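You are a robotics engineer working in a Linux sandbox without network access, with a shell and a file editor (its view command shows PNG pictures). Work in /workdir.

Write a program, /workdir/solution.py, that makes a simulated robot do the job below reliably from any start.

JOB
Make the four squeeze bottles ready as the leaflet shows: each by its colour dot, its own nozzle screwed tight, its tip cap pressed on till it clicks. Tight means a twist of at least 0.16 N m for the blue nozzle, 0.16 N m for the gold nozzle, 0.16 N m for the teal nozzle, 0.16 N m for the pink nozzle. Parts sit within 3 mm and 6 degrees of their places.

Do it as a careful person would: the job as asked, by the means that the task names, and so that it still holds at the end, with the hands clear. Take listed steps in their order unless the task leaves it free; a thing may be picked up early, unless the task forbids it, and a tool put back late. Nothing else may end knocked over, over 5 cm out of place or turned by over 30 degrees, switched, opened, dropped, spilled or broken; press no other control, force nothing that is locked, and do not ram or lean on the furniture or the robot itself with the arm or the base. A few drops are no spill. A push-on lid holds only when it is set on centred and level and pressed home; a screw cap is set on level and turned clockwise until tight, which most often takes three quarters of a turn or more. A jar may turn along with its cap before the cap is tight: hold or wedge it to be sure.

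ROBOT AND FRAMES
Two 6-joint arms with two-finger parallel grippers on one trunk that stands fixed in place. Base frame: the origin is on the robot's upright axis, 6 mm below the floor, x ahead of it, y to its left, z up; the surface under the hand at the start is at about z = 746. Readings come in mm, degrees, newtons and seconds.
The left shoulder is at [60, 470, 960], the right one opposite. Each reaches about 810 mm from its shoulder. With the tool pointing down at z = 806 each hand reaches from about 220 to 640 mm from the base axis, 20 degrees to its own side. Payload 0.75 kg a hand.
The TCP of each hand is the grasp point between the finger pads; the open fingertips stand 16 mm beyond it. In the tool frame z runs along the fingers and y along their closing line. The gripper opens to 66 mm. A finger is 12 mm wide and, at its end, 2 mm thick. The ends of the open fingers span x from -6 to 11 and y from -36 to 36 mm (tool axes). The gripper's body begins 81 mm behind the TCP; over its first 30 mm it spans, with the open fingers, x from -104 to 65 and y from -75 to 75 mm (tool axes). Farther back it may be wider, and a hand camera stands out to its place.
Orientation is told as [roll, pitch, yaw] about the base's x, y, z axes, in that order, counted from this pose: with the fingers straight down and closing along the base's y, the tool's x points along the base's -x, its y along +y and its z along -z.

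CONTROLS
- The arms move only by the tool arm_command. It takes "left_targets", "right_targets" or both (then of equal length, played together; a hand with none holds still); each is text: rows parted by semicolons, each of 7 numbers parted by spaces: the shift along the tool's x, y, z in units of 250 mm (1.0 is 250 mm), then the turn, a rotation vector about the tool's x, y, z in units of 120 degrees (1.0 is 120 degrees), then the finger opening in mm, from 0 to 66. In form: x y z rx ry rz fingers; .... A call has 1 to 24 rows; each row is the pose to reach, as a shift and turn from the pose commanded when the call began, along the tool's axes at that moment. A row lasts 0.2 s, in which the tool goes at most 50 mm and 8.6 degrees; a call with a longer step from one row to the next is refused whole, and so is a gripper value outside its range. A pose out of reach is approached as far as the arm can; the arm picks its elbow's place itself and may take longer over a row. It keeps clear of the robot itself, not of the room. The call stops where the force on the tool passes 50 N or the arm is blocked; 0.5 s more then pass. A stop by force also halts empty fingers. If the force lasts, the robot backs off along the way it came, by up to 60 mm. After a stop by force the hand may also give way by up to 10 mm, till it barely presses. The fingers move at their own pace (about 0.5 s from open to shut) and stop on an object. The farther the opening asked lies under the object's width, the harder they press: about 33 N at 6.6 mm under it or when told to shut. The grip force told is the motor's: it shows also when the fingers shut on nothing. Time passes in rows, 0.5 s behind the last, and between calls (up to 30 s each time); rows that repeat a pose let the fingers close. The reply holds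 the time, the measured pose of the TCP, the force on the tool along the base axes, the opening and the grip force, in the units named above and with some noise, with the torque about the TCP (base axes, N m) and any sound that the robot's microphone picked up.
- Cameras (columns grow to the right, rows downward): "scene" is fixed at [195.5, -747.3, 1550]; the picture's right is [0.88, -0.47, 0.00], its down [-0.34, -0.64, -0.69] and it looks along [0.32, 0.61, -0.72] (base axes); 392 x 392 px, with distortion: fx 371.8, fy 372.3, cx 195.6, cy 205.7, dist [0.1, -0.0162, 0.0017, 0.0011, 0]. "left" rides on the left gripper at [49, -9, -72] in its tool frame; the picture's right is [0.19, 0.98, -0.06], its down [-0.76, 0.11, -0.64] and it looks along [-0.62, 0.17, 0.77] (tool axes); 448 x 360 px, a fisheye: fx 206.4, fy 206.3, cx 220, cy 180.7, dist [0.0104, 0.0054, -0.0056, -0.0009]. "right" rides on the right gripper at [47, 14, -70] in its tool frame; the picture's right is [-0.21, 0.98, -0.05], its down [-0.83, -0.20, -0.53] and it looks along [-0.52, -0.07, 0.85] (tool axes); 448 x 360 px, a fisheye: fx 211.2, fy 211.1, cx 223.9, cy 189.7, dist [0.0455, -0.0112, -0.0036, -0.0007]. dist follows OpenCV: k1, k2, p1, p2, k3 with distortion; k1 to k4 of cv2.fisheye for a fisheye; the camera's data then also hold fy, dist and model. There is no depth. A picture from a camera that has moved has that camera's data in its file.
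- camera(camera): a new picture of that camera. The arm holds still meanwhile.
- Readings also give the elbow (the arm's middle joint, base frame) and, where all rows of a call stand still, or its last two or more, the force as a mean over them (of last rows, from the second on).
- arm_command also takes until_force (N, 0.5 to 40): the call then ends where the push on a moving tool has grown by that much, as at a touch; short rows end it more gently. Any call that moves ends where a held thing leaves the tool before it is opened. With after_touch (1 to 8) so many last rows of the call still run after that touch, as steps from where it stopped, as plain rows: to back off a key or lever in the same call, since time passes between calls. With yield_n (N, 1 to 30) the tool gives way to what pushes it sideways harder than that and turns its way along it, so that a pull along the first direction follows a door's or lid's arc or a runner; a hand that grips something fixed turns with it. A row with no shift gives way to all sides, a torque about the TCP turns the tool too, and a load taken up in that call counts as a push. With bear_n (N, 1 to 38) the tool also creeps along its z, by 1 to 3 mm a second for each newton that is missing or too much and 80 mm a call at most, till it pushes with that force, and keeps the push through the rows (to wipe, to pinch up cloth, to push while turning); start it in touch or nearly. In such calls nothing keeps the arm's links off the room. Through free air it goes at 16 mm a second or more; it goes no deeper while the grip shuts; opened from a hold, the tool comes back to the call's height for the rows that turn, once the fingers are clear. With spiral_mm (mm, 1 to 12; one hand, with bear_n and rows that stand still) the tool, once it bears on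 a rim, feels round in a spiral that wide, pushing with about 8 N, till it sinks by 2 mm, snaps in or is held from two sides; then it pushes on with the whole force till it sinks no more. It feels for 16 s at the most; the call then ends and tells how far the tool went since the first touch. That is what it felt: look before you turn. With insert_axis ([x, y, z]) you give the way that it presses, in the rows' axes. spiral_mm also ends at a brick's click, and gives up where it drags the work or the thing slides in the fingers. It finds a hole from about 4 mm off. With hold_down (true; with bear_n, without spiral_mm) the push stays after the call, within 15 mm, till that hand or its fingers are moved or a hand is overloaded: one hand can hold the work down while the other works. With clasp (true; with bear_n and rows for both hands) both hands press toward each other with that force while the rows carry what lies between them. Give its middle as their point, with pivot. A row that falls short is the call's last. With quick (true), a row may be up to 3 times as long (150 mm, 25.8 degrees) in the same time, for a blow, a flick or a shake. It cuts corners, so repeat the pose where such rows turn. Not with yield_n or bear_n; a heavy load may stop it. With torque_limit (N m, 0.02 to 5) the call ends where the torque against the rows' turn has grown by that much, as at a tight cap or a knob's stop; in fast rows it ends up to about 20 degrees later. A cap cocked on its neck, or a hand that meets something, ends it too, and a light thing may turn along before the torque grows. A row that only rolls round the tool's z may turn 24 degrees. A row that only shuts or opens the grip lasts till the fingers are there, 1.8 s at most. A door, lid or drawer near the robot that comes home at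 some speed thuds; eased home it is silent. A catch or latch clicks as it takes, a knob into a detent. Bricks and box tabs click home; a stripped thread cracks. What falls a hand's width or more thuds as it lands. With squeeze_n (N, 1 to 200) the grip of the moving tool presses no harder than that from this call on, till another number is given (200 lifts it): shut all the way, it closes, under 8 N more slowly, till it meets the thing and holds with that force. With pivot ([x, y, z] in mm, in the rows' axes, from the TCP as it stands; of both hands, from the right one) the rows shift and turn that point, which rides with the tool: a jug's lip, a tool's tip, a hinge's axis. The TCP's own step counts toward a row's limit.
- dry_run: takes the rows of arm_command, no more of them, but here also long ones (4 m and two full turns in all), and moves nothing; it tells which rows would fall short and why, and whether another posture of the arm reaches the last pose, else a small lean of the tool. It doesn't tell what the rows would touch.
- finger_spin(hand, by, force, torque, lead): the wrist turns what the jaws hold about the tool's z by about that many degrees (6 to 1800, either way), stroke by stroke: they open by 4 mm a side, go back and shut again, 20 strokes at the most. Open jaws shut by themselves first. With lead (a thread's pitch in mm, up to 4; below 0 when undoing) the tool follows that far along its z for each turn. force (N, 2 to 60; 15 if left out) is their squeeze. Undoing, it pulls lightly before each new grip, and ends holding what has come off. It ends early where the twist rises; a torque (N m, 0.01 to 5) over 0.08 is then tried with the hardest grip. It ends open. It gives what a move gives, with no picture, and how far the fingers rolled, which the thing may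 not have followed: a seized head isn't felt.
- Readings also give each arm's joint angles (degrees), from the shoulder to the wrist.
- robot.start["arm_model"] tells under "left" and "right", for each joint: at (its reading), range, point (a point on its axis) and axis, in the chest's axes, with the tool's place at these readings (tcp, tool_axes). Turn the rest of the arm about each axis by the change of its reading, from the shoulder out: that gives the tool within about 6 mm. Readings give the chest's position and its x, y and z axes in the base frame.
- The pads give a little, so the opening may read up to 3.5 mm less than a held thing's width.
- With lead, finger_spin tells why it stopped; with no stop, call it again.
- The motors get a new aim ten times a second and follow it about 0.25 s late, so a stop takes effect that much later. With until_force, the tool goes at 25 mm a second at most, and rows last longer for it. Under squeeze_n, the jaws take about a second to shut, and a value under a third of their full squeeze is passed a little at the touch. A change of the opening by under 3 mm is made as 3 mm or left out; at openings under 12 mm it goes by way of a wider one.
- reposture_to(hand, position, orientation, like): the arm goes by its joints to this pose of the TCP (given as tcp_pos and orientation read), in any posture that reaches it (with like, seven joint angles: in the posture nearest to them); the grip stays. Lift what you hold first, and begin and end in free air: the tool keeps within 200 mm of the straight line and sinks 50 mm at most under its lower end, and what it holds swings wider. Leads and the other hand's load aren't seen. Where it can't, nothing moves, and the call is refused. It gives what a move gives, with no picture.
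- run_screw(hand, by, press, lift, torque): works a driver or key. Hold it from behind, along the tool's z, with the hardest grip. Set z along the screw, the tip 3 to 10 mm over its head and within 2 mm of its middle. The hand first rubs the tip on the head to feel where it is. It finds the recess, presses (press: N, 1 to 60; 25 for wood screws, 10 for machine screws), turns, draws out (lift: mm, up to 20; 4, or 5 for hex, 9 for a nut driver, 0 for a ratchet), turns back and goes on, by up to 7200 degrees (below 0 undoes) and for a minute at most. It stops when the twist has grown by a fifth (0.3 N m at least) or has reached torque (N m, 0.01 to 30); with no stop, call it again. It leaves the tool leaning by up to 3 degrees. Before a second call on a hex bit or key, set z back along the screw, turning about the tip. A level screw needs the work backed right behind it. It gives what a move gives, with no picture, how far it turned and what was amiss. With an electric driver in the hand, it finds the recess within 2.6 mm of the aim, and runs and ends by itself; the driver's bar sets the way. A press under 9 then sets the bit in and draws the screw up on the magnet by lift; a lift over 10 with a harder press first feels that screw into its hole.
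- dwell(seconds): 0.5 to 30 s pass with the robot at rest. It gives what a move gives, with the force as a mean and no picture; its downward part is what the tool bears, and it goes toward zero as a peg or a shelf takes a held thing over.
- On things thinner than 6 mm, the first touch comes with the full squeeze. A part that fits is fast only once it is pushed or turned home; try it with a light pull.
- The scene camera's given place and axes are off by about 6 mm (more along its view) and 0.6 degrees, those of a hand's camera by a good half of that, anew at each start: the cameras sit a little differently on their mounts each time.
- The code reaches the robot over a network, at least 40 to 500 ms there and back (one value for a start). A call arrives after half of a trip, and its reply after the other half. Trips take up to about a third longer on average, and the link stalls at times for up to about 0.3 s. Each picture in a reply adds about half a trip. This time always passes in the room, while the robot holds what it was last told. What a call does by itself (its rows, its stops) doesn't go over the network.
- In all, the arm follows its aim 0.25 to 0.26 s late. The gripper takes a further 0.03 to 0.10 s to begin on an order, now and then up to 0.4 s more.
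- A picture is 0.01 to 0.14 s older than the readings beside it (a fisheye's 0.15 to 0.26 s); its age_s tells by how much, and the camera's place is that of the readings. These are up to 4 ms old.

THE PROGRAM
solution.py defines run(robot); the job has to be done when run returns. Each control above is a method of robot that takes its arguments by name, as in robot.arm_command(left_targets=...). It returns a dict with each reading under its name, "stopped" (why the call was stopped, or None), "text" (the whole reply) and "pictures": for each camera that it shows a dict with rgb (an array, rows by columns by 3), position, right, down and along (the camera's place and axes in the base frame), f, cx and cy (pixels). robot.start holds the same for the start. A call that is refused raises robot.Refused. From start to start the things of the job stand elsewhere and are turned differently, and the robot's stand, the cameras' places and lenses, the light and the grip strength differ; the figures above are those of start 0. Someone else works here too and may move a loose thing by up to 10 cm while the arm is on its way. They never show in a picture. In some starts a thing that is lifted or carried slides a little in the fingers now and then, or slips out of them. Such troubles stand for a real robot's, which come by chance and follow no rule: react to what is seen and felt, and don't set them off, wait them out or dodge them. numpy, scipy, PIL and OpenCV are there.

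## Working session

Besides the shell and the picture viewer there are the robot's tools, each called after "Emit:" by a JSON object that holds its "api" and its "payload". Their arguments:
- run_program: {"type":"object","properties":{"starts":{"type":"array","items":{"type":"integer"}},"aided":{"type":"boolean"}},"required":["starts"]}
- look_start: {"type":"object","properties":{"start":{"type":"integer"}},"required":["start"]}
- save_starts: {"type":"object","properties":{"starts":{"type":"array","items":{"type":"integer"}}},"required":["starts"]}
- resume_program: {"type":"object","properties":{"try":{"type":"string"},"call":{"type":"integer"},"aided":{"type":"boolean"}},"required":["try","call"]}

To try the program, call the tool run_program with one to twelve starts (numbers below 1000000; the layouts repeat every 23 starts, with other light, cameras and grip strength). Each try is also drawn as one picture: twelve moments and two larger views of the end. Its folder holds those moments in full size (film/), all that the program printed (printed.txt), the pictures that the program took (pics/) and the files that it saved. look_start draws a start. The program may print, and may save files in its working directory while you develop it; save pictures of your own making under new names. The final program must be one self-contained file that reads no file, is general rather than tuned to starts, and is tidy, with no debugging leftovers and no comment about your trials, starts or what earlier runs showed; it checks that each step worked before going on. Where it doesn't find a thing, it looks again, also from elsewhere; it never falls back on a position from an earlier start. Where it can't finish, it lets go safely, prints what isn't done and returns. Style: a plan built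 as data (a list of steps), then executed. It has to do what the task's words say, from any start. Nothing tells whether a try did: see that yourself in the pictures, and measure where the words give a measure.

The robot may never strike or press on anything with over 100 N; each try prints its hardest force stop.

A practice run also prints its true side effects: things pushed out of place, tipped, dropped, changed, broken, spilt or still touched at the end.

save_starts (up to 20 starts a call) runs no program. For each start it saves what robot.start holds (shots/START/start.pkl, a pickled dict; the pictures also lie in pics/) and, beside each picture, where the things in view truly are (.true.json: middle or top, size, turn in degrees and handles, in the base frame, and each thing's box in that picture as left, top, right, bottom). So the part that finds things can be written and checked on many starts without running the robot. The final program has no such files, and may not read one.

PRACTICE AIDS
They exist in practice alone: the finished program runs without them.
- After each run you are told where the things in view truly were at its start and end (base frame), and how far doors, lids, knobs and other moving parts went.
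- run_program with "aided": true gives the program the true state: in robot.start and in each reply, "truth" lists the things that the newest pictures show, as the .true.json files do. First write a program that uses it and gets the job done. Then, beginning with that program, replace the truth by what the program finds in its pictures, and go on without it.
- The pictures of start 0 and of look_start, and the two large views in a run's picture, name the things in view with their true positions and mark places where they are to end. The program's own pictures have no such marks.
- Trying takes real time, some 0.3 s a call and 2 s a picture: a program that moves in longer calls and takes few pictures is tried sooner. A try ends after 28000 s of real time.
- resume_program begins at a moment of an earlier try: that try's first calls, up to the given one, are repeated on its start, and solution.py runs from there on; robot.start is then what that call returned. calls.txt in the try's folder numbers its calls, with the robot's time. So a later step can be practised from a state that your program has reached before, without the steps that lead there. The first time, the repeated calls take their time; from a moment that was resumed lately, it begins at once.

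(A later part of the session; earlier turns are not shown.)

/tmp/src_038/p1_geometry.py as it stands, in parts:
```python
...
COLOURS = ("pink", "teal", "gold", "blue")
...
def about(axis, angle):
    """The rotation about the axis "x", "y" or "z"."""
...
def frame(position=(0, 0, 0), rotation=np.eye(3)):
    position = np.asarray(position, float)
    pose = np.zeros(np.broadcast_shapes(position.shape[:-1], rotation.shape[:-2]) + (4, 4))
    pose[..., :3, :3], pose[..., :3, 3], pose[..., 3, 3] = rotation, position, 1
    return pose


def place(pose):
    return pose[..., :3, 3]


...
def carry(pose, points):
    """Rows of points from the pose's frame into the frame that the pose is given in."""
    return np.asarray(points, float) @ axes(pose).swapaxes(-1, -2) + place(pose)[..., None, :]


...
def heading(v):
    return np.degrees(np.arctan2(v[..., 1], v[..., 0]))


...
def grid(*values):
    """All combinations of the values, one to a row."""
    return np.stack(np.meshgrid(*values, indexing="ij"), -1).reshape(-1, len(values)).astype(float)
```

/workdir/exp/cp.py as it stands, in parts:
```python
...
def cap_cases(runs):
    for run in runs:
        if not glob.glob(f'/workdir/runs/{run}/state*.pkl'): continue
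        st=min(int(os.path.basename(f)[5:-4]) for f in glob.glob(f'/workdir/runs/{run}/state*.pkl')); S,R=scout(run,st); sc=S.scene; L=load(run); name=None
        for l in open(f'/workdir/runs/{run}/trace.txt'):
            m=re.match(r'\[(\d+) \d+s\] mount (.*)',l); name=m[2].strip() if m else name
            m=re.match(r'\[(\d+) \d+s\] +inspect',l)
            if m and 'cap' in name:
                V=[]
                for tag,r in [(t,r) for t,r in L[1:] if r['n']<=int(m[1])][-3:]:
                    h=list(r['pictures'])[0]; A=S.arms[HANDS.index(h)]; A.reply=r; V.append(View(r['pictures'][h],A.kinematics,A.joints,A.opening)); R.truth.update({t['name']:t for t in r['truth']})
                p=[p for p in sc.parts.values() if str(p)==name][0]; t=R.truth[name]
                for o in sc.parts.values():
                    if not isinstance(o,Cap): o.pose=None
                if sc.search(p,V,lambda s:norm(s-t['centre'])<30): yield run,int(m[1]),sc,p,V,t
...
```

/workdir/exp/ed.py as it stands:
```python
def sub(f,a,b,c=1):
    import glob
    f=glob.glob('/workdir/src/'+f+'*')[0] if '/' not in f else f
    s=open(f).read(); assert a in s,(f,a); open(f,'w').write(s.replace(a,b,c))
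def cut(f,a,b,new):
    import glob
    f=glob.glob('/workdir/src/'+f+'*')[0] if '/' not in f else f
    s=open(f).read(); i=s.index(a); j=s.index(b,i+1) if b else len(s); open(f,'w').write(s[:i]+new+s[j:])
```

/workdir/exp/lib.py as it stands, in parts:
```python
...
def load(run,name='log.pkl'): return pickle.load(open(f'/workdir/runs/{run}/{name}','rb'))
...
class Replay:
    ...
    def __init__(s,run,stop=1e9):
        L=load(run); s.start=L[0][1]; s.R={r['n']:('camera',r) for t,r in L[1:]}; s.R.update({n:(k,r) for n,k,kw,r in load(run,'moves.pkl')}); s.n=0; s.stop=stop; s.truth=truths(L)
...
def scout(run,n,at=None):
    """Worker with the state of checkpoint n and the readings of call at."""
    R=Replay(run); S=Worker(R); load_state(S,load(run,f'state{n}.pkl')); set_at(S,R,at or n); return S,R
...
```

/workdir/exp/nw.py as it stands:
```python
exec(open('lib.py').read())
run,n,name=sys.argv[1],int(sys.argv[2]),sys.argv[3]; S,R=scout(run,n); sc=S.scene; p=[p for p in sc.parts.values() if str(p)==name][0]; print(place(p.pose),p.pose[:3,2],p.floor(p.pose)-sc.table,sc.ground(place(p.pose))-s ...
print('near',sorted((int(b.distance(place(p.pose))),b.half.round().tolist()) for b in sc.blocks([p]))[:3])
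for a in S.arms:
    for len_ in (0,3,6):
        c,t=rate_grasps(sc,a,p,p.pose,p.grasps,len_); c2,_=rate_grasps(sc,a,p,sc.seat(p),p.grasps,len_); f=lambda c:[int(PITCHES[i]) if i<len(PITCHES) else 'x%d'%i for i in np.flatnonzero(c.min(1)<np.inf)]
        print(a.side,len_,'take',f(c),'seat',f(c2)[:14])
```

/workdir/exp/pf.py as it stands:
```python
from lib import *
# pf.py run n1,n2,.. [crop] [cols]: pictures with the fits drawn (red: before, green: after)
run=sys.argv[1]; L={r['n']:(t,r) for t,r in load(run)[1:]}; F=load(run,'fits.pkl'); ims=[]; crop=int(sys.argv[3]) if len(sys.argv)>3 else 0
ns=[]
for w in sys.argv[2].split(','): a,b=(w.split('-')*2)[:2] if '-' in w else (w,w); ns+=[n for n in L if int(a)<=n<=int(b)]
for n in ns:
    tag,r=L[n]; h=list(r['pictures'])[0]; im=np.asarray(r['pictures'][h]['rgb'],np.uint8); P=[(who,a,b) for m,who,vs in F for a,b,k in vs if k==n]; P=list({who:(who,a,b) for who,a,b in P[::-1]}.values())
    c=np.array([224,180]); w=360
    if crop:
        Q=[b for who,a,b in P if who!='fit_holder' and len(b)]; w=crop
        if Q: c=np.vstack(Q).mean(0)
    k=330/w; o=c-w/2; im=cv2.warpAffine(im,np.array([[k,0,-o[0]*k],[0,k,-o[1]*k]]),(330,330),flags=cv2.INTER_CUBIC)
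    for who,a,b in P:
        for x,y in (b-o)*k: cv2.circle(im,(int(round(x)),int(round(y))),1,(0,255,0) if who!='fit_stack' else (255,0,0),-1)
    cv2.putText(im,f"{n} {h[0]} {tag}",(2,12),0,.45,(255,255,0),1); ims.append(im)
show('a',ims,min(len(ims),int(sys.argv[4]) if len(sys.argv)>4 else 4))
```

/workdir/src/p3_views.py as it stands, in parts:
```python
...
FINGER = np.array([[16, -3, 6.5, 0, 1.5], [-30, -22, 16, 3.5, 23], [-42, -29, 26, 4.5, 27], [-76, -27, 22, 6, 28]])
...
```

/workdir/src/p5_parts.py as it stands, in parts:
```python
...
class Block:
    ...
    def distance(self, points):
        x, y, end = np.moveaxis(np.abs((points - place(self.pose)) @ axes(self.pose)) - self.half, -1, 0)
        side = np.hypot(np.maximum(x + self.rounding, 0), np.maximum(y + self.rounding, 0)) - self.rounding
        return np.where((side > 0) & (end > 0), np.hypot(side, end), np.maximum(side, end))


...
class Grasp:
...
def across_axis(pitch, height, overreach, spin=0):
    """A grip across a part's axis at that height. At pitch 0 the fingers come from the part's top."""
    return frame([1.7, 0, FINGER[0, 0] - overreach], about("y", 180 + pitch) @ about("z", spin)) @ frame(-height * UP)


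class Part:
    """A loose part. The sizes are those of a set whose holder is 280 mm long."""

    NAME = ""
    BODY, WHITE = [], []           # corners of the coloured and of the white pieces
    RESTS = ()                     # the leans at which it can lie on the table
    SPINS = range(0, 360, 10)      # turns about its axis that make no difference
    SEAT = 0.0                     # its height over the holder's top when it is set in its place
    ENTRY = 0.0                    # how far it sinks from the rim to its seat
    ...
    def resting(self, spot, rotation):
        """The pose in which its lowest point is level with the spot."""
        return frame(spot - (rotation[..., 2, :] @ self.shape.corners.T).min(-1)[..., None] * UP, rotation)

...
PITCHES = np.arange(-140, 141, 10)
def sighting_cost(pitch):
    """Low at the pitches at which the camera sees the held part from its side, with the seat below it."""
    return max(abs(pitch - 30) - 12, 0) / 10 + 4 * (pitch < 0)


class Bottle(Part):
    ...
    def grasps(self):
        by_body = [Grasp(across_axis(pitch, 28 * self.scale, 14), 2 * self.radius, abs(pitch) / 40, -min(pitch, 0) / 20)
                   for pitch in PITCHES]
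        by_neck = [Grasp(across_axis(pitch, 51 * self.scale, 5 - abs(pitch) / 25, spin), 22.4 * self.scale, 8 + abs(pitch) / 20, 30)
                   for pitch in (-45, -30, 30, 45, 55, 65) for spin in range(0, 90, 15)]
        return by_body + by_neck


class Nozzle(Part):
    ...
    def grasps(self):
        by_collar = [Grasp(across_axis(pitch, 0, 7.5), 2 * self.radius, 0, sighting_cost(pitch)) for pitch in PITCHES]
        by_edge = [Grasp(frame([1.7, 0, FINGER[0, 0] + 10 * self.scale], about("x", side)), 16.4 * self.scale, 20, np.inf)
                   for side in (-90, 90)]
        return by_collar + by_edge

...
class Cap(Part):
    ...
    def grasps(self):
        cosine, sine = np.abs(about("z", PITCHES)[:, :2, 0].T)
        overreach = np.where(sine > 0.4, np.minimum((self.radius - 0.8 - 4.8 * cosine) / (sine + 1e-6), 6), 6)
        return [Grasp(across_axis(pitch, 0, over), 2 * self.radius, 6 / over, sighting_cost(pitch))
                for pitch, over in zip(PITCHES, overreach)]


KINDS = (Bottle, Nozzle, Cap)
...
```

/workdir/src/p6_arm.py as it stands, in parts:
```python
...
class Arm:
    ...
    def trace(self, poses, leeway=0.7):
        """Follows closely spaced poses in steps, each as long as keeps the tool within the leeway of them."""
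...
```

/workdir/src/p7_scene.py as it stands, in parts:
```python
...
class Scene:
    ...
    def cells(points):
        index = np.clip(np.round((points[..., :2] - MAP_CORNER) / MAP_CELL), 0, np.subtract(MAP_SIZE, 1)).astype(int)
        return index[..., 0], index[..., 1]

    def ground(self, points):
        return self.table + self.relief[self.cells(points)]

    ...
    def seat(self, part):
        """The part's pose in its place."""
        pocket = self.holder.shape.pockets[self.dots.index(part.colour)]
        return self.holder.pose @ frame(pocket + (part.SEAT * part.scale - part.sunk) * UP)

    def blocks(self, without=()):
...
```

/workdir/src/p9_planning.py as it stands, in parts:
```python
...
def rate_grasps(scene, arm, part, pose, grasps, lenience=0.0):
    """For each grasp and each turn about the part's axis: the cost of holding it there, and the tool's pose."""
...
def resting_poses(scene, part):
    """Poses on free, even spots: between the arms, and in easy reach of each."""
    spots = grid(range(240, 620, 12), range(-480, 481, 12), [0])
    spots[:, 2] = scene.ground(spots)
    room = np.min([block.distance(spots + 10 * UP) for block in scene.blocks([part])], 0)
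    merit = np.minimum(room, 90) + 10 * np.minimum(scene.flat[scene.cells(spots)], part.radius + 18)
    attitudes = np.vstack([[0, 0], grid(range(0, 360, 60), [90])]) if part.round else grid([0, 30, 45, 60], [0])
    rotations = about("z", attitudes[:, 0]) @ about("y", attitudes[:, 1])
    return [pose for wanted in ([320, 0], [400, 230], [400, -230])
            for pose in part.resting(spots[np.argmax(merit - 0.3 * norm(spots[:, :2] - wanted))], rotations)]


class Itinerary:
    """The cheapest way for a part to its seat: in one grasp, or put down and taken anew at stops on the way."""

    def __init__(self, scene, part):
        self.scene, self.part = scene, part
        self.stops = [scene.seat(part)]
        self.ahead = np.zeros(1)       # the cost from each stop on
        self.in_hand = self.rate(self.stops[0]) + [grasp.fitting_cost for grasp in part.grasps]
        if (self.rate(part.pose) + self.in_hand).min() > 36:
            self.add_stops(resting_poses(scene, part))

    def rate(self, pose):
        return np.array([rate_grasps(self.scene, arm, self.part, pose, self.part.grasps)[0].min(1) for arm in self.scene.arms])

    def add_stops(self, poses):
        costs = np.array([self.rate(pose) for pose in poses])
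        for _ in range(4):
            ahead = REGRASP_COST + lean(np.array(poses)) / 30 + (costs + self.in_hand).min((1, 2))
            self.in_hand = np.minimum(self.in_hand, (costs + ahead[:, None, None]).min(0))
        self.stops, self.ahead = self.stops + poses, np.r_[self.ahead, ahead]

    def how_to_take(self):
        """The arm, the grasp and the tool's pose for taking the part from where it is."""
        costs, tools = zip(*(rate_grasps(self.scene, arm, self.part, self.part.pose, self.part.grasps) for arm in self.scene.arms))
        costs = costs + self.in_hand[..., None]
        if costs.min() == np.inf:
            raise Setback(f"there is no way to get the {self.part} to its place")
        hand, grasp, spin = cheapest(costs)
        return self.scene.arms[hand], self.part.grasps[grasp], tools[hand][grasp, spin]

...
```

```bash
cd /workdir/exp && python3 nw.py 038_start20 807 "teal nozzle"; python3 nw.py 038_start19 297 "pink bottle"; python3 nw.py 038_start6 1107 "pink tip cap"; python3 pf.py 038_start20 801-807 0 3; cp ../v/a.png ../v/b.png; python3 pf.py 038_start6 1100-1107 0 3; python3 -c "
import cv2,numpy as np; cv2.imwrite('/workdir/v/a.png',np.vstack([cv2.imread('/workdir/v/b.png')[-330:],cv2.imread('/workdir/v/a.png')[-330:]]))"
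```

```text
[ 690.2  -216.57  759.67] [-0.27  0.03  0.96] 1.3577549070083705 0.0
near [(16, [60.0, 250.0, 168.0]), (154, [14.0, 14.0, 8.0]), (169, [9.0, 9.0, 7.0])]
left 0 take [] seat [-80, -70, -60, -50, -40, -30, -20, -10, 10, 20, 30, 40, 50, 60]
left 3 take [] seat [-80, -70, -60, -50, -40, -30, -20, -10, 10, 20, 30, 40, 50, 60]
left 6 take [] seat [-80, -70, -60, -50, -40, -30, -20, -10, 10, 20, 30, 40, 50, 60]
right 0 take [-20, 20, 30] seat [-80, -70, -60, -50, -40, 40, 50, 60, 70, 80]
right 3 take [-20, -10, 20, 30] seat [-80, -70, -60, -50, -40, 40, 50, 60, 70, 80]
right 6 take [-30, -20, -10, 10, 20, 30, 40] seat [-80, -70, -60, -50, -40, -30, 40, 50, 60, 70, 80]
[698.83 260.68 766.81] [ 0.87 -0.45 -0.21] 1.4381573712468025 0.0
near [(50, [60.0, 243.0, 179.0]), (131, [132.0, 45.0, 19.0]), (168, [19.0, 19.0, 39.0])]
left 0 take [-140, 140] seat [-70, -60, -50, -40, -30, -20, -10, 10, 20, 30, 40, 50, 60, 70]
left 3 take [-140, 140] seat [-70, -60, -50, -40, -30, -20, -10, 10, 20, 30, 40, 50, 60, 70]
left 6 take [-140, 140] seat [-70, -60, -50, -40, -30, -20, -10, 10, 20, 30, 40, 50, 60, 70]
right 0 take [] seat [-70, -60, -50, -40, -30, 30, 40, 50, 60, 70, 80, 'x29', 'x30', 'x31']
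right 3 take [] seat [-70, -60, -50, -40, -30, -20, 30, 40, 50, 60, 70, 80, 'x29', 'x30']
right 6 take [] seat [-70, -60, -50, -40, -30, -20, 20, 30, 40, 50, 60, 70, 80, 'x29']
[638.38 120.51 741.1 ] [ 0.32  0.95 -0.  ] -0.35006594283834147 0.0
near [(71, [131.0, 45.0, 19.0]), (87, [60.0, 255.0, 173.0]), (91, [19.0, 19.0, 39.0])]
left 0 take [] seat [-80, -70, -60, -50, -40, 40, 50, 60, 70, 80]
left 3 take [] seat [-80, -70, -60, -50, -40, 40, 50, 60, 70, 80]
left 6 take [] seat [-80, -70, -60, -50, -40, 40, 50, 60, 70, 80]
right 0 take [] seat [-80, -70, -60, -50, 50, 60, 70, 80]
right 3 take [] seat [-80, -70, -60, -50, 50, 60, 70, 80]
right 6 take [] seat [-80, -70, -60, -50, 50, 60, 70, 80]
```

View /workdir/v/a.png

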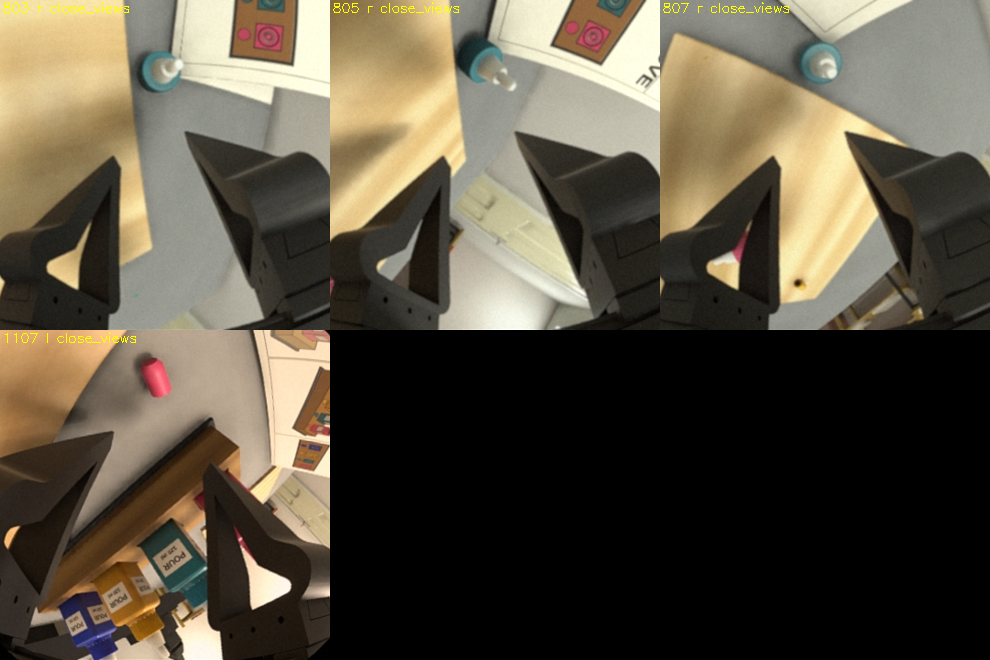

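```bash
cd /workdir && cat > /tmp/e.py <<'EOF'
exec(open('/workdir/exp/ed.py').read())
sub('p5','''        return [Grasp(across_axis(pitch, 0, over), 2 * self.radius, 6 / over, sighting_cost(pitch))
                for pitch, over in zip(PITCHES, overreach)]
''','''        by_sides = [Grasp(across_axis(pitch, 0, over), 2 * self.radius, 6 / over, sighting_cost(pitch))
                    for pitch, over in zip(PITCHES, overreach)]
        return by_sides + [Grasp(along_axis(side, over), 2 * self.top, 18 - 2 * over, np.inf) for side in (-1, 1) for over in (1.5, 4)]
''')
cut('p5','        by_edge = [Grasp(','        return by_collar + by_edge','''        by_edge = [Grasp(along_axis(side, -10 * self.scale), 16.4 * self.scale, 20, np.inf) for side in (-1, 1)]
''')
sub('p5','''class Part:''','''def along_axis(side, overreach):
    """A grip in which the fingers close along a part's axis."""
    return frame([1.7, 0, FINGER[0, 0] - overreach], about("x", 90 * side))


class Part:''')
sub('p5',"for pitch in (-45, -30, 30, 45, 55, 65) for spin","for pitch in (-90, -45, -30, 30, 45, 55, 65, 90, 115) for spin")
sub('p9','''    attitudes = np.vstack([[0, 0], grid(range(0, 360, 60), [90])]) if part.round else grid([0, 30, 45, 60], [0])
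''','''    attitudes = np.vstack([grid([0] if part.round else [0, 30, 60], [0]), grid(range(0, 360, 60), [90])])
''')
sub('p9',"scene.flat[scene.cells(spots)], part.radius + 18)","scene.flat[scene.cells(spots)], part.top + 14)")
EOF
python3 /tmp/e.py; cd exp; cat > cv.py <<'EOF'
exec(open('lib.py').read())
rng=np.random.default_rng(int(sys.argv[1])); res=[]
S,R=scout('038_start20',807); sc=S.scene; p=sc.parts[Nozzle,'teal']; I=Itinerary(sc,p); print(I.in_hand[1,10:20],I.rate(p.pose)[1,10:20],I.ahead.round(),[place(s).round() for s in I.stops[1::7]])
EOF
python3 cv.py 0
```

```text
[18.09   inf   inf   inf 53.36   inf   inf   inf  8.35  8.52] [  inf   inf 10.35   inf   inf   inf  9.46  8.17   inf   inf] [ 0. 48. 26. 24. 27. 26. 26. 25. 29. 24. 23. 24. 24. 23. 24. 66. 26. 27. 25. 25. 26. 25.] [array([312.,   0., 755.]), array([432., 264., 764.]), array([ 396., -120.,  755.])]
```

```bash
cd /workdir && cat > /tmp/e.py <<'EOF'
exec(open('/workdir/exp/ed.py').read())
sub('p5','''        by_collar = [Grasp(across_axis(pitch, 0, 7.5), 2 * self.radius, 0, sighting_cost(pitch)) for pitch in PITCHES]
''','''        heights = np.maximum(about("z", np.abs(PITCHES))[:, :2, 0] @ [7.5, 4.8] - 6.3, 0)     # the fingertips end above its foot
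        by_collar = [Grasp(across_axis(pitch, height, 7.5), 2 * self.radius, 0, sighting_cost(pitch)) for pitch, height in zip(PITCHES, heights)]
''')
cut('p9','''    def __init__(self, scene, part):
        self.scene, self.part''','    def add_stops','''    def __init__(self, scene, part):
        self.scene, self.part = scene, part
        for self.lenience in (0, 3):
            self.stops = [scene.seat(part)]
            self.ahead = np.zeros(1)       # the cost from each stop on
            self.in_hand = self.rate(self.stops[0]) + [grasp.fitting_cost for grasp in part.grasps]
            taking = self.rate(part.pose)
            if (taking + self.in_hand).min() > 36:
                self.add_stops(resting_poses(scene, part))
            if (taking + self.in_hand).min() < np.inf:
                break

    def rate(self, pose):
        return np.array([rate_grasps(self.scene, arm, self.part, pose, self.part.grasps, self.lenience)[0].min(1) for arm in self.scene.arms])

''')
sub('p9',"self.part.pose, self.part.grasps) for arm in self.scene.arms))","self.part.pose, self.part.grasps, self.lenience)\n                             for arm in self.scene.arms))")
EOF
python3 /tmp/e.py; cd exp; cat > cv.py <<'EOF'
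exec(open('lib.py').read())
rng=np.random.default_rng(int(sys.argv[1])); tot=0; t0=time.time()
for run,n in [x.split(':') for x in sys.argv[2:]]:
  S,R=scout(run,int(n)); sc=S.scene; first=load(run,'state%d.pkl'%min(int(os.path.basename(f)[5:-4]) for f in glob.glob(f'/workdir/runs/{run}/state*.pkl')))['parts']
  for lv,K in enumerate(KINDS):
    for k in range(14):
        for o in sc.parts.values(): o.seated=o.fast=KINDS.index(type(o))<=lv; o.pose=sc.seat(o) if o.seated else first[str(o)]['pose']
        p=sc.parts[K,COLOURS[k%4]]; p.seated=p.fast=False; p.turned=0; f=first[str(p)]['pose']
        while 1:
            c=place(sc.seat(p) if k%2 or f is None else f)+about('z',rng.uniform(0,360))[:,0]*rng.uniform(50,130 if k%2 else 100); c[2]=sc.ground(c); l=90 if k%2 else rng.choice(p.RESTS[:1 if lv==0 else 3]); P=p.resting(c,about('z',rng.uniform(0,360))@about('y',l))
            if min(b.distance(carry(P,p.shape.corners)).min() for b in sc.blocks([p]))>3: break
        p.pose=P; I=Itinerary(sc,p); cost=(I.rate(P)+I.in_hand).min(); tot+=1
        if cost==np.inf or I.lenience: print(run[9:],p,'drop' if k%2 else 'move',c[:2].round(),l,int(heading(P[:3,2])),cost.round(),I.rate(P).min().round(),'gap',int(min(b.distance(carry(P,p.shape.corners)).min() for b in sc.blocks([p]))),flush=True)
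print(tot,time.time()-t0)
EOF
python3 cv.py 0 038_start20:807 038_start6:1107 038_start3:$(ls ../runs/038_start3 | grep -m1 state | tr -dc 0-9) & python3 cv.py 1 038_start19:297 038_start16:354 038_start9:1331; wait
```

```text
19 blue bottle drop [636. 160.] 90 -6 115.0 23.0 gap 6
20 blue bottle drop [663. -72.] 90 95 95.0 25.0 gap 18
19 blue bottle drop [656. 184.] 90 76 113.0 23.0 gap 13
19 blue bottle drop [620. -11.] 90 27 inf inf gap 9
19 blue nozzle drop [667.   4.] 90 27 inf inf gap 14
19 pink nozzle move [ 708. -385.] 90 -81 47.0 21.0 gap 30
20 pink tip cap move [ 361. -275.] 90 -175 inf inf gap 168
19 blue tip cap drop [595.  -8.] 90 12 inf inf gap 21
20 blue tip cap drop [548.   1.] 90 92 inf inf gap 8
19 blue tip cap drop [681. -48.] 90 -118 inf inf gap 9
16 teal bottle drop [533. 133.] 90 168 66.0 22.0 gap 4
16 teal bottle drop [676.  18.] 90 -47 inf inf gap 7
6 teal nozzle drop [666.   8.] 90 -14 inf inf gap 13
16 teal nozzle drop [608.  84.] 90 151 inf inf gap 20
16 blue tip cap drop [576. 124.] 90 -23 inf inf gap 42
6 pink tip cap move [ 468. -446.] 180 -88 inf inf gap 7
16 teal tip cap drop [620.  48.] 90 -59 inf inf gap 3
9 pink bottle move [677.  16.] 0 0 58.0 20.0 gap 9
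9 teal bottle drop [718. -25.] 90 132 inf inf gap 4
9 blue bottle drop [728.  61.] 90 58 inf inf gap 14
9 teal bottle drop [707. -21.] 90 -23 inf inf gap 5
9 teal bottle drop [701. -31.] 90 165 inf inf gap 15
9 blue bottle drop [747. 258.] 90 -105 74.0 25.0 gap 11
9 teal bottle drop [728. -11.] 90 -103 inf inf gap 13
9 teal nozzle drop [730.  88.] 90 85 inf inf gap 30
9 blue nozzle drop [728. 142.] 90 -9 inf inf gap 10
9 teal nozzle drop [695.  60.] 90 -24 inf inf gap 19
3 teal tip cap drop [631.  66.] 90 -42 inf inf gap 5
9 teal nozzle drop [699.  38.] 90 75 inf inf gap 24
3 pink tip cap move [ 343. -306.] 90 30 inf inf gap 148
9 blue nozzle drop [773. 253.] 90 -117 77.0 30.0 gap 15
9 teal nozzle drop [706.  61.] 90 -147 inf inf gap 16
3 teal tip cap drop [529.   3.] 90 -11 inf inf gap 22
126 151.8581669330597
9 teal tip cap drop [734.   4.] 90 175 inf inf gap 21
9 blue tip cap drop [760. 178.] 90 102 inf inf gap 21
9 teal tip cap drop [710.  59.] 90 -98 inf inf gap 32
9 blue tip cap drop [749. 135.] 90 12 inf inf gap 25
9 teal tip cap drop [670.  -5.] 90 -104 inf inf gap 25
9 blue tip cap drop [669. 239.] 90 132 inf inf gap 8
126 179.00596833229065
```

```bash
cd /workdir/exp && cat > ps.py <<'EOF'
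import pickle,glob,re,sys,numpy as np
for d in sorted(sum([glob.glob(f'/workdir/runs/{p}*') for p in sys.argv[1:]],[])):
    M={n:(k,kw,r) for n,k,kw,r in pickle.load(open(d+'/moves.pkl','rb'))}; name=''; lo=0
    for l in open(d+'/trace.txt'):
        m=re.match(r'\[(\d+) \d+s\] +(\w+) (.*)',l)
        if not m: continue
        if m[2]=='mount': name=m[3]
        if m[2] in('set_in_place',): h='left' if m[3][0]=='L' else 'right'; t=m[3].split()[-1]
        if m[2]=='lower': lo=int(m[1]); hl=m[3].split()[1]
        if m[2]=='press' and 'cap' in name: print(d[-7:],lo,t,hl,' '.join('%d:%.1f%s'%(M[n][2][h+'_contact_force'][2],M[n][2][h+'_tcp_pos'][2]-M[lo][2][h+'_tcp_pos'][2],'*'*bool(M[n][2].get('heard') or n-1>lo and M[n][0]=='dwell' and M[n-1][2].get('heard'))) for n in range(lo+1,int(m[1])) if M[n][0]!='reposture_to'))
EOF
python3 ps.py 038
```

```text
start15 883 t69 1.34 3:0.0 8:-2.2*
start15 950 t49 4.75 5:-0.1 10:-1.1*
start15 992 t49 1.95 7:-0.8*
start15 1029 t49 3.77 2:0.0 11:-3.3*
_start2 1040 t49 1.46 -2:0.0 9:-0.3 12:-0.4 16:-1.4*
_start2 1111 t59 2.27 3:0.0 10:-0.3 13:-0.3 13:-1.1*
_start2 1154 t59 2.98 3:0.0 9:-0.2 13:-1.5*
_start2 1193 t49 1.49 5:0.0 11:-0.2 15:-0.3 18:-0.5 21:-1.5*
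_start3 968 t49 1.26 -2:0.0 11:-0.7 13:-0.9 17:-1.0 19:-1.1 24:-2.2*
_start3 1009 t69 1.92 4:-0.2 10:-0.8 11:-0.8 16:-1.1 19:-2.1*
_start3 1052 t49 0.891 3:0.0 11:-0.5 14:-0.8 17:-1.0 20:-1.1 22:-1.9*
_start3 1096 t80 2.37 -3:0.9 6:-3.1 15:-3.6 18:-3.7 22:-3.9 23:-4.0 27:-5.1*
_start6 1161 t49 1.44 3:-0.1 9:-0.5 11:-1.3*
_start6 1199 t50 0.938 2:0.1 8:-0.2 13:-0.5 16:-1.3*
_start6 1238 t49 1.67 5:-0.2 9:-0.4 13:-0.8 16:-1.0 19:-1.9*
```

```bash
cd /workdir && wc -l src/*.py && cat src/p6_arm.py
```

```text
   122 src/p1_geometry.py
    74 src/p2_kinematics.py
   195 src/p3_views.py
   128 src/p4_holder.py
   310 src/p5_parts.py
   234 src/p6_arm.py
   266 src/p7_scene.py
   200 src/p8_looking.py
   152 src/p9_planning.py
   238 src/pa_work.py
    62 src/pb_plan.py
  1981 total
# ------------------------------------------------------------------------------------------------
# Moving an arm
# ------------------------------------------------------------------------------------------------

WIDE_OPEN = 66.0
LIGHT_GRIP, FULL_GRIP = 17, 200
JOINT_LOW = np.array([-110, -60, 30, -168, 12, -168])
JOINT_HIGH = np.array([110, 68, 165, 168, 122, 168])

# Balls (x, y, z, radius; tool axes) that cover the gripper's rail, camera, bracket, motor and wrist.
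GRIPPER_BALLS = np.vstack([grid([-15, 5], np.linspace(-65, 65, 10), [-87], [15]),
                           grid([25, 40, 55], [-13, 0, 13], [-83], [14]),
                           grid([-50, -66, -82, -98], [-10, 10], [-112], [19]),
                           grid([-50, -75, -95], [0], [-125], [24]),
                           grid([0], [0], [-125, -150, -175, -200], [40])])


def joint_room(q):
    """How far the joints are inside the range that is used, the bracket clear of the forearm; else negative."""
    forearm = -(about("y", q[..., 4]) @ about("z", q[..., 5]))[..., 2, :]
    bracket = np.degrees(np.arccos(forearm @ [-0.8, 0, 0.59])) - 28
    return np.nan_to_num(np.minimum(np.minimum(q - JOINT_LOW, JOINT_HIGH - q).min(-1), bracket), nan=-999)


def joint_travel(q, other):
    return norm((q - other) * [1, 1, 0.7, 0.5, 0.5, 0.3])


class Arm:
    """One arm. Each joint lags its aim by a sag and a dead band, which the aims sent make up for."""

    IDLE_BAND = np.array([0.17, 0.36, 0.34, 0.18, 0.21, 0.19])
    LOAD_BAND = np.array([0, 0.8, 0.08, 0, 0, 0])
    LOAD_SAG = np.array([0, 1.42, 0.36, 0.49, 0.13, 0])
    LEARNING_RATE = np.array([0.15, 0.2, 0.1, 0.06, 0.06, 0.06])
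    STIFFNESS = np.array([2.0, 4.6, 5.0, 1.0, 1.5, 0.2])     # N m per degree

    def __init__(self, robot, side):
        self.robot, self.side, self.reply = robot, side, robot.start
        model = robot.start["arm_model"][side]
        shoulder = np.add(robot.start["chest position"], model["point"][1])
        low, high = np.delete(model["range"], 2, 0).T     # the third of the listed joints is fixed
        self.stops = np.maximum(low + 0.5, JOINT_LOW - 10), high - 0.5
        self.picture = robot.start["pictures"][side]
        self.kinematics = Kinematics(shoulder, inverse(self.read_pose) @ camera_pose(self.picture))
        self.outward = np.sign(shoulder[1])
        self.aim = self.joints
        self.extra_sag, self.extra_band = np.zeros(6), np.zeros(6)
        self.asked_opening, self.sounds = WIDE_OPEN, ""
        self.home = self.kinematics.read_joints(frame([330, shoulder[1], 1020], tool_axes(0, 0)))
        self.load, self.grip = None, None      # the part in the hand, and its pose in the tool's frame

    def reading(self, name):
        return np.array(self.reply[f"{self.side}_{name}"], float)

    @property
    def read_pose(self):
        rotation = Rotation.from_euler("xyz", self.reading("orientation"), degrees=True).as_matrix()
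        return frame(self.reading("tcp_pos"), rotation @ about("y", 180))

    @property
    def joints(self):
        return self.kinematics.read_joints(self.read_pose)

    @property
    def pose(self):
        return self.kinematics.true_pose(self.joints)

    @property
    def opening(self):
        return float(self.reading("grip_width"))

    @property
    def clicked(self):
        return "snap" in self.sounds or "click" in self.sounds

    def height_over(self, target):
        return self.pose[2, 3] - target[2, 3]

    def look(self):
        reply = self.robot.camera(camera=self.side)
        self.picture = reply["pictures"][self.side]
        self.sounds += str(reply.get("heard") or "")
        return View(self.picture, self.kinematics, self.joints, self.opening)

    def balls(self, q, opening):
        """Centres and radii of balls that cover fingers, gripper and forearm, for each row of joints."""
        fingers = np.vstack([finger_rings(opening, side, FINGER_LEVELS).reshape(-1, 3) for side in (-1, 1)])
        forearm = carry(self.kinematics.links(q)[1], grid([0], [0], [-40, -80, -120, -160]))
        centres = np.concatenate([carry(self.kinematics.true_pose(q), np.vstack([fingers, GRIPPER_BALLS[:, :3]])), forearm], 1)
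        return centres, np.r_[np.zeros(len(fingers)), GRIPPER_BALLS[:, 3], np.full(4, 36)]

    def facing(self, spot, distance, rotation):
        """The tool pose that has the spot in the open part of the camera's picture."""
        ahead = place(self.kinematics.true_mount()) + np.multiply.outer(distance, [-0.12, 0, 0.99])
        return frame(spot - (rotation @ ahead[..., None])[..., 0], rotation)

    def take_reply(self, reply):
        self.reply = reply
        self.sounds += str(reply.get("heard") or "")
        if reply["stopped"] or "out of reach" in reply["text"]:
            self.aim = self.joints
            raise Setback(reply["stopped"] or f"the {self.side} arm has fallen short")

    def between(self, waypoints, shift, angle):
        """Rows of joints from the first waypoint through the others, in which the tool takes steps up to that long."""
        rows = []
        for a, b in zip(waypoints, waypoints[1:]):
            poses = self.kinematics.read_pose(np.linspace(a, b, 21))
            change = gap(poses[1:], poses[:-1])
            rows.append(np.linspace(a, b, int(20 * max(norm(change[:, :3]).max() / shift, norm(change[:, 3:]).max() / angle)) + 2)[1:])
        return np.vstack(rows)

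    def play(self, aims, **options):
        """Goes through the aims in rows, which count from the last aim and end a millimetre or two astray."""
        aims = self.between([self.aim, *aims], 48, 8.3)
        for batch in np.split(aims, range(24, len(aims), 24)):
            steps = inverse(self.kinematics.read_pose(self.aim)) @ self.kinematics.read_pose(batch)
            rows = np.c_[place(steps) / 250, turn_vector(axes(steps)) / 120, np.full(len(steps), self.asked_opening)]
            targets = "; ".join(" ".join(f"{number:.6f}" for number in row) for row in rows)
            self.aim = batch[-1]
            self.take_reply(self.robot.arm_command(**{f"{self.side}_targets": targets}, **options))

    def aim_at(self, aim):
        """Gives the joints an aim near where they are, exactly."""
        aim = np.clip(aim, *self.stops)
        pose = self.kinematics.read_pose(aim)
        orientation = Rotation.from_matrix(axes(pose) @ about("y", 180)).as_euler("xyz", degrees=True)
        try:
            reply = self.robot.reposture_to(hand=self.side, position=place(pose).tolist(), orientation=orientation.tolist(),
                                            like=self.reading("joint angles").tolist())
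        except self.robot.Refused:
            return self.play([aim])
        self.aim = aim
        self.take_reply(reply)

    def aims_for(self, q, ways):
        """The aims that bring the joints to q, each coming from below (1), from above (-1) or standing there (0)."""
        loads = self.kinematics.loads(q)
        return q + ways * (self.IDLE_BAND + self.LOAD_BAND * np.abs(loads) + self.extra_band) - self.LOAD_SAG * loads - self.extra_sag

    def swing(self, waypoints):
        """Goes by the joints through the waypoints, slowing down at the end."""
        waypoints = np.vstack([self.joints, *waypoints])
        waypoints = waypoints[np.r_[True, True, joint_travel(waypoints[2:], waypoints[1:-1]) > 0]]
        path = np.vstack([self.joints, self.between(waypoints, *((30, 5) if self.load else (42, 7)))])
        path = np.insert(path, -1, (path[-2] + 2 * path[-1]) / 3, 0)
        aims = self.aims_for(path[1:], np.clip(np.diff(path, axis=0) / 0.06, -1, 1))
        for rows in np.array_split(np.arange(len(aims)), len(aims) // 23 + 1):
            self.ease_off()
            self.play(aims[rows])
            if norm(gap(self.read_pose, self.kinematics.read_pose(path[rows[-1] + 1])) / np.repeat([25, 6], 3)) > 1:
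                raise Setback(f"the {self.side} arm has left its way")
        self.rest()

    def rest(self):
        self.take_reply(self.robot.dwell(seconds=0.5))

    def step(self, q):
        """A short, exact move; gives the way that each joint goes."""
        ways = np.clip((q - self.joints) / 0.04, -1, 1)
        self.aim_at(self.aims_for(q, ways))
        return ways

    def trace(self, poses, leeway=0.7):
        """Follows closely spaced poses in steps, each as long as keeps the tool within the leeway of them."""
        path = self.kinematics.joints_for(poses)
        if joint_room(path).min() < -8 or np.abs(np.diff(np.vstack([self.joints, path]), axis=0)).max() > 40:
            raise Setback(f"the {self.side} arm cannot reach there")
        start = 0
        for end in range(2, len(poses)):
            straight = self.kinematics.true_pose(np.linspace(path[start], path[end], end - start + 1))
            if norm(place(straight) - place(poses[start:end + 1])).max() > leeway:
                start = end - 1
                self.step(path[start])
        return self.step(path[-1])

    def slide(self, target, free=True):
        """Goes straight to the target and comes to rest. Through free air this also updates sag and dead band."""
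        ways = self.trace(nudged(self.pose, np.linspace(0, 1, 13)[:, None] * gap(target, self.pose)))
        self.rest()
        if free:
            miss = self.LEARNING_RATE * np.clip(self.joints - self.kinematics.joints_for(target), -0.6, 0.6)
            self.extra_sag = np.clip(self.extra_sag + miss, -0.6, 0.6)
            self.extra_band = np.clip(self.extra_band - miss * ways, -0.9 * self.IDLE_BAND, 1.5 * self.IDLE_BAND)

    def settle(self, target, tolerance=0.6):
        """Homes in on the target."""
        for attempt in range(5):
            change = gap(target, self.pose)
            if norm(change[:3]) < tolerance + 0.15 * attempt and norm(change[3:]) < 1.0:
                return
            self.slide(target)

    def lower(self, target, contact):
        """Goes down on the target in steps, expecting to touch from that height on; gives the height reached."""
        steps = np.arange(0, self.height_over(target), 4) if contact == np.inf else contact + np.array([7, 2.5, -0.5, -3.5, -7, -12, -20, -30])
        for height in np.unique(np.maximum(steps, 0))[::-1]:
            self.slide(shifted(target, height * UP), free=height > contact)
            if height < contact and self.height_over(target) > height + 2.5:
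                break
        return self.height_over(target)

    def press(self, forces, done):
        """Pushes straight down with one force after the other until done, then eases off; tells whether it is done."""
        line, trim = self.pose, 0
        levers = (self.kinematics.read_pose(self.joints + 0.01 * np.eye(6)) - self.read_pose)[:, 2, 3] / np.radians(10)
        for force in forces:
            if done():
                break
            on_line = self.kinematics.joints_for(shifted(line, self.height_over(line) * UP))
            trim += 0.7 * (on_line - self.joints)
            self.aim_at(self.aims_for(on_line, -np.clip(levers / 0.03, -1, 1)) + trim - force * levers / self.STIFFNESS)
            self.rest()
        self.ease_off()
        return done()

    def ease_off(self):
        """Gives the arm the aim that just keeps it where it is."""
        self.aim_at(self.aims_for(self.joints, 0))

    def twist(self, samples=1):
        """The torque that the joints feel against a clockwise turn, their own friction included."""
        readings = [self.reading("ft_torque")[2]]
        while len(readings) < samples:
            self.rest()
            readings.append(self.reading("ft_torque")[2])
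        return np.mean(readings)

    def set_fingers(self, opening, squeeze=FULL_GRIP):
        self.asked_opening = opening
        self.play([self.aim] * 2, squeeze_n=squeeze)
```

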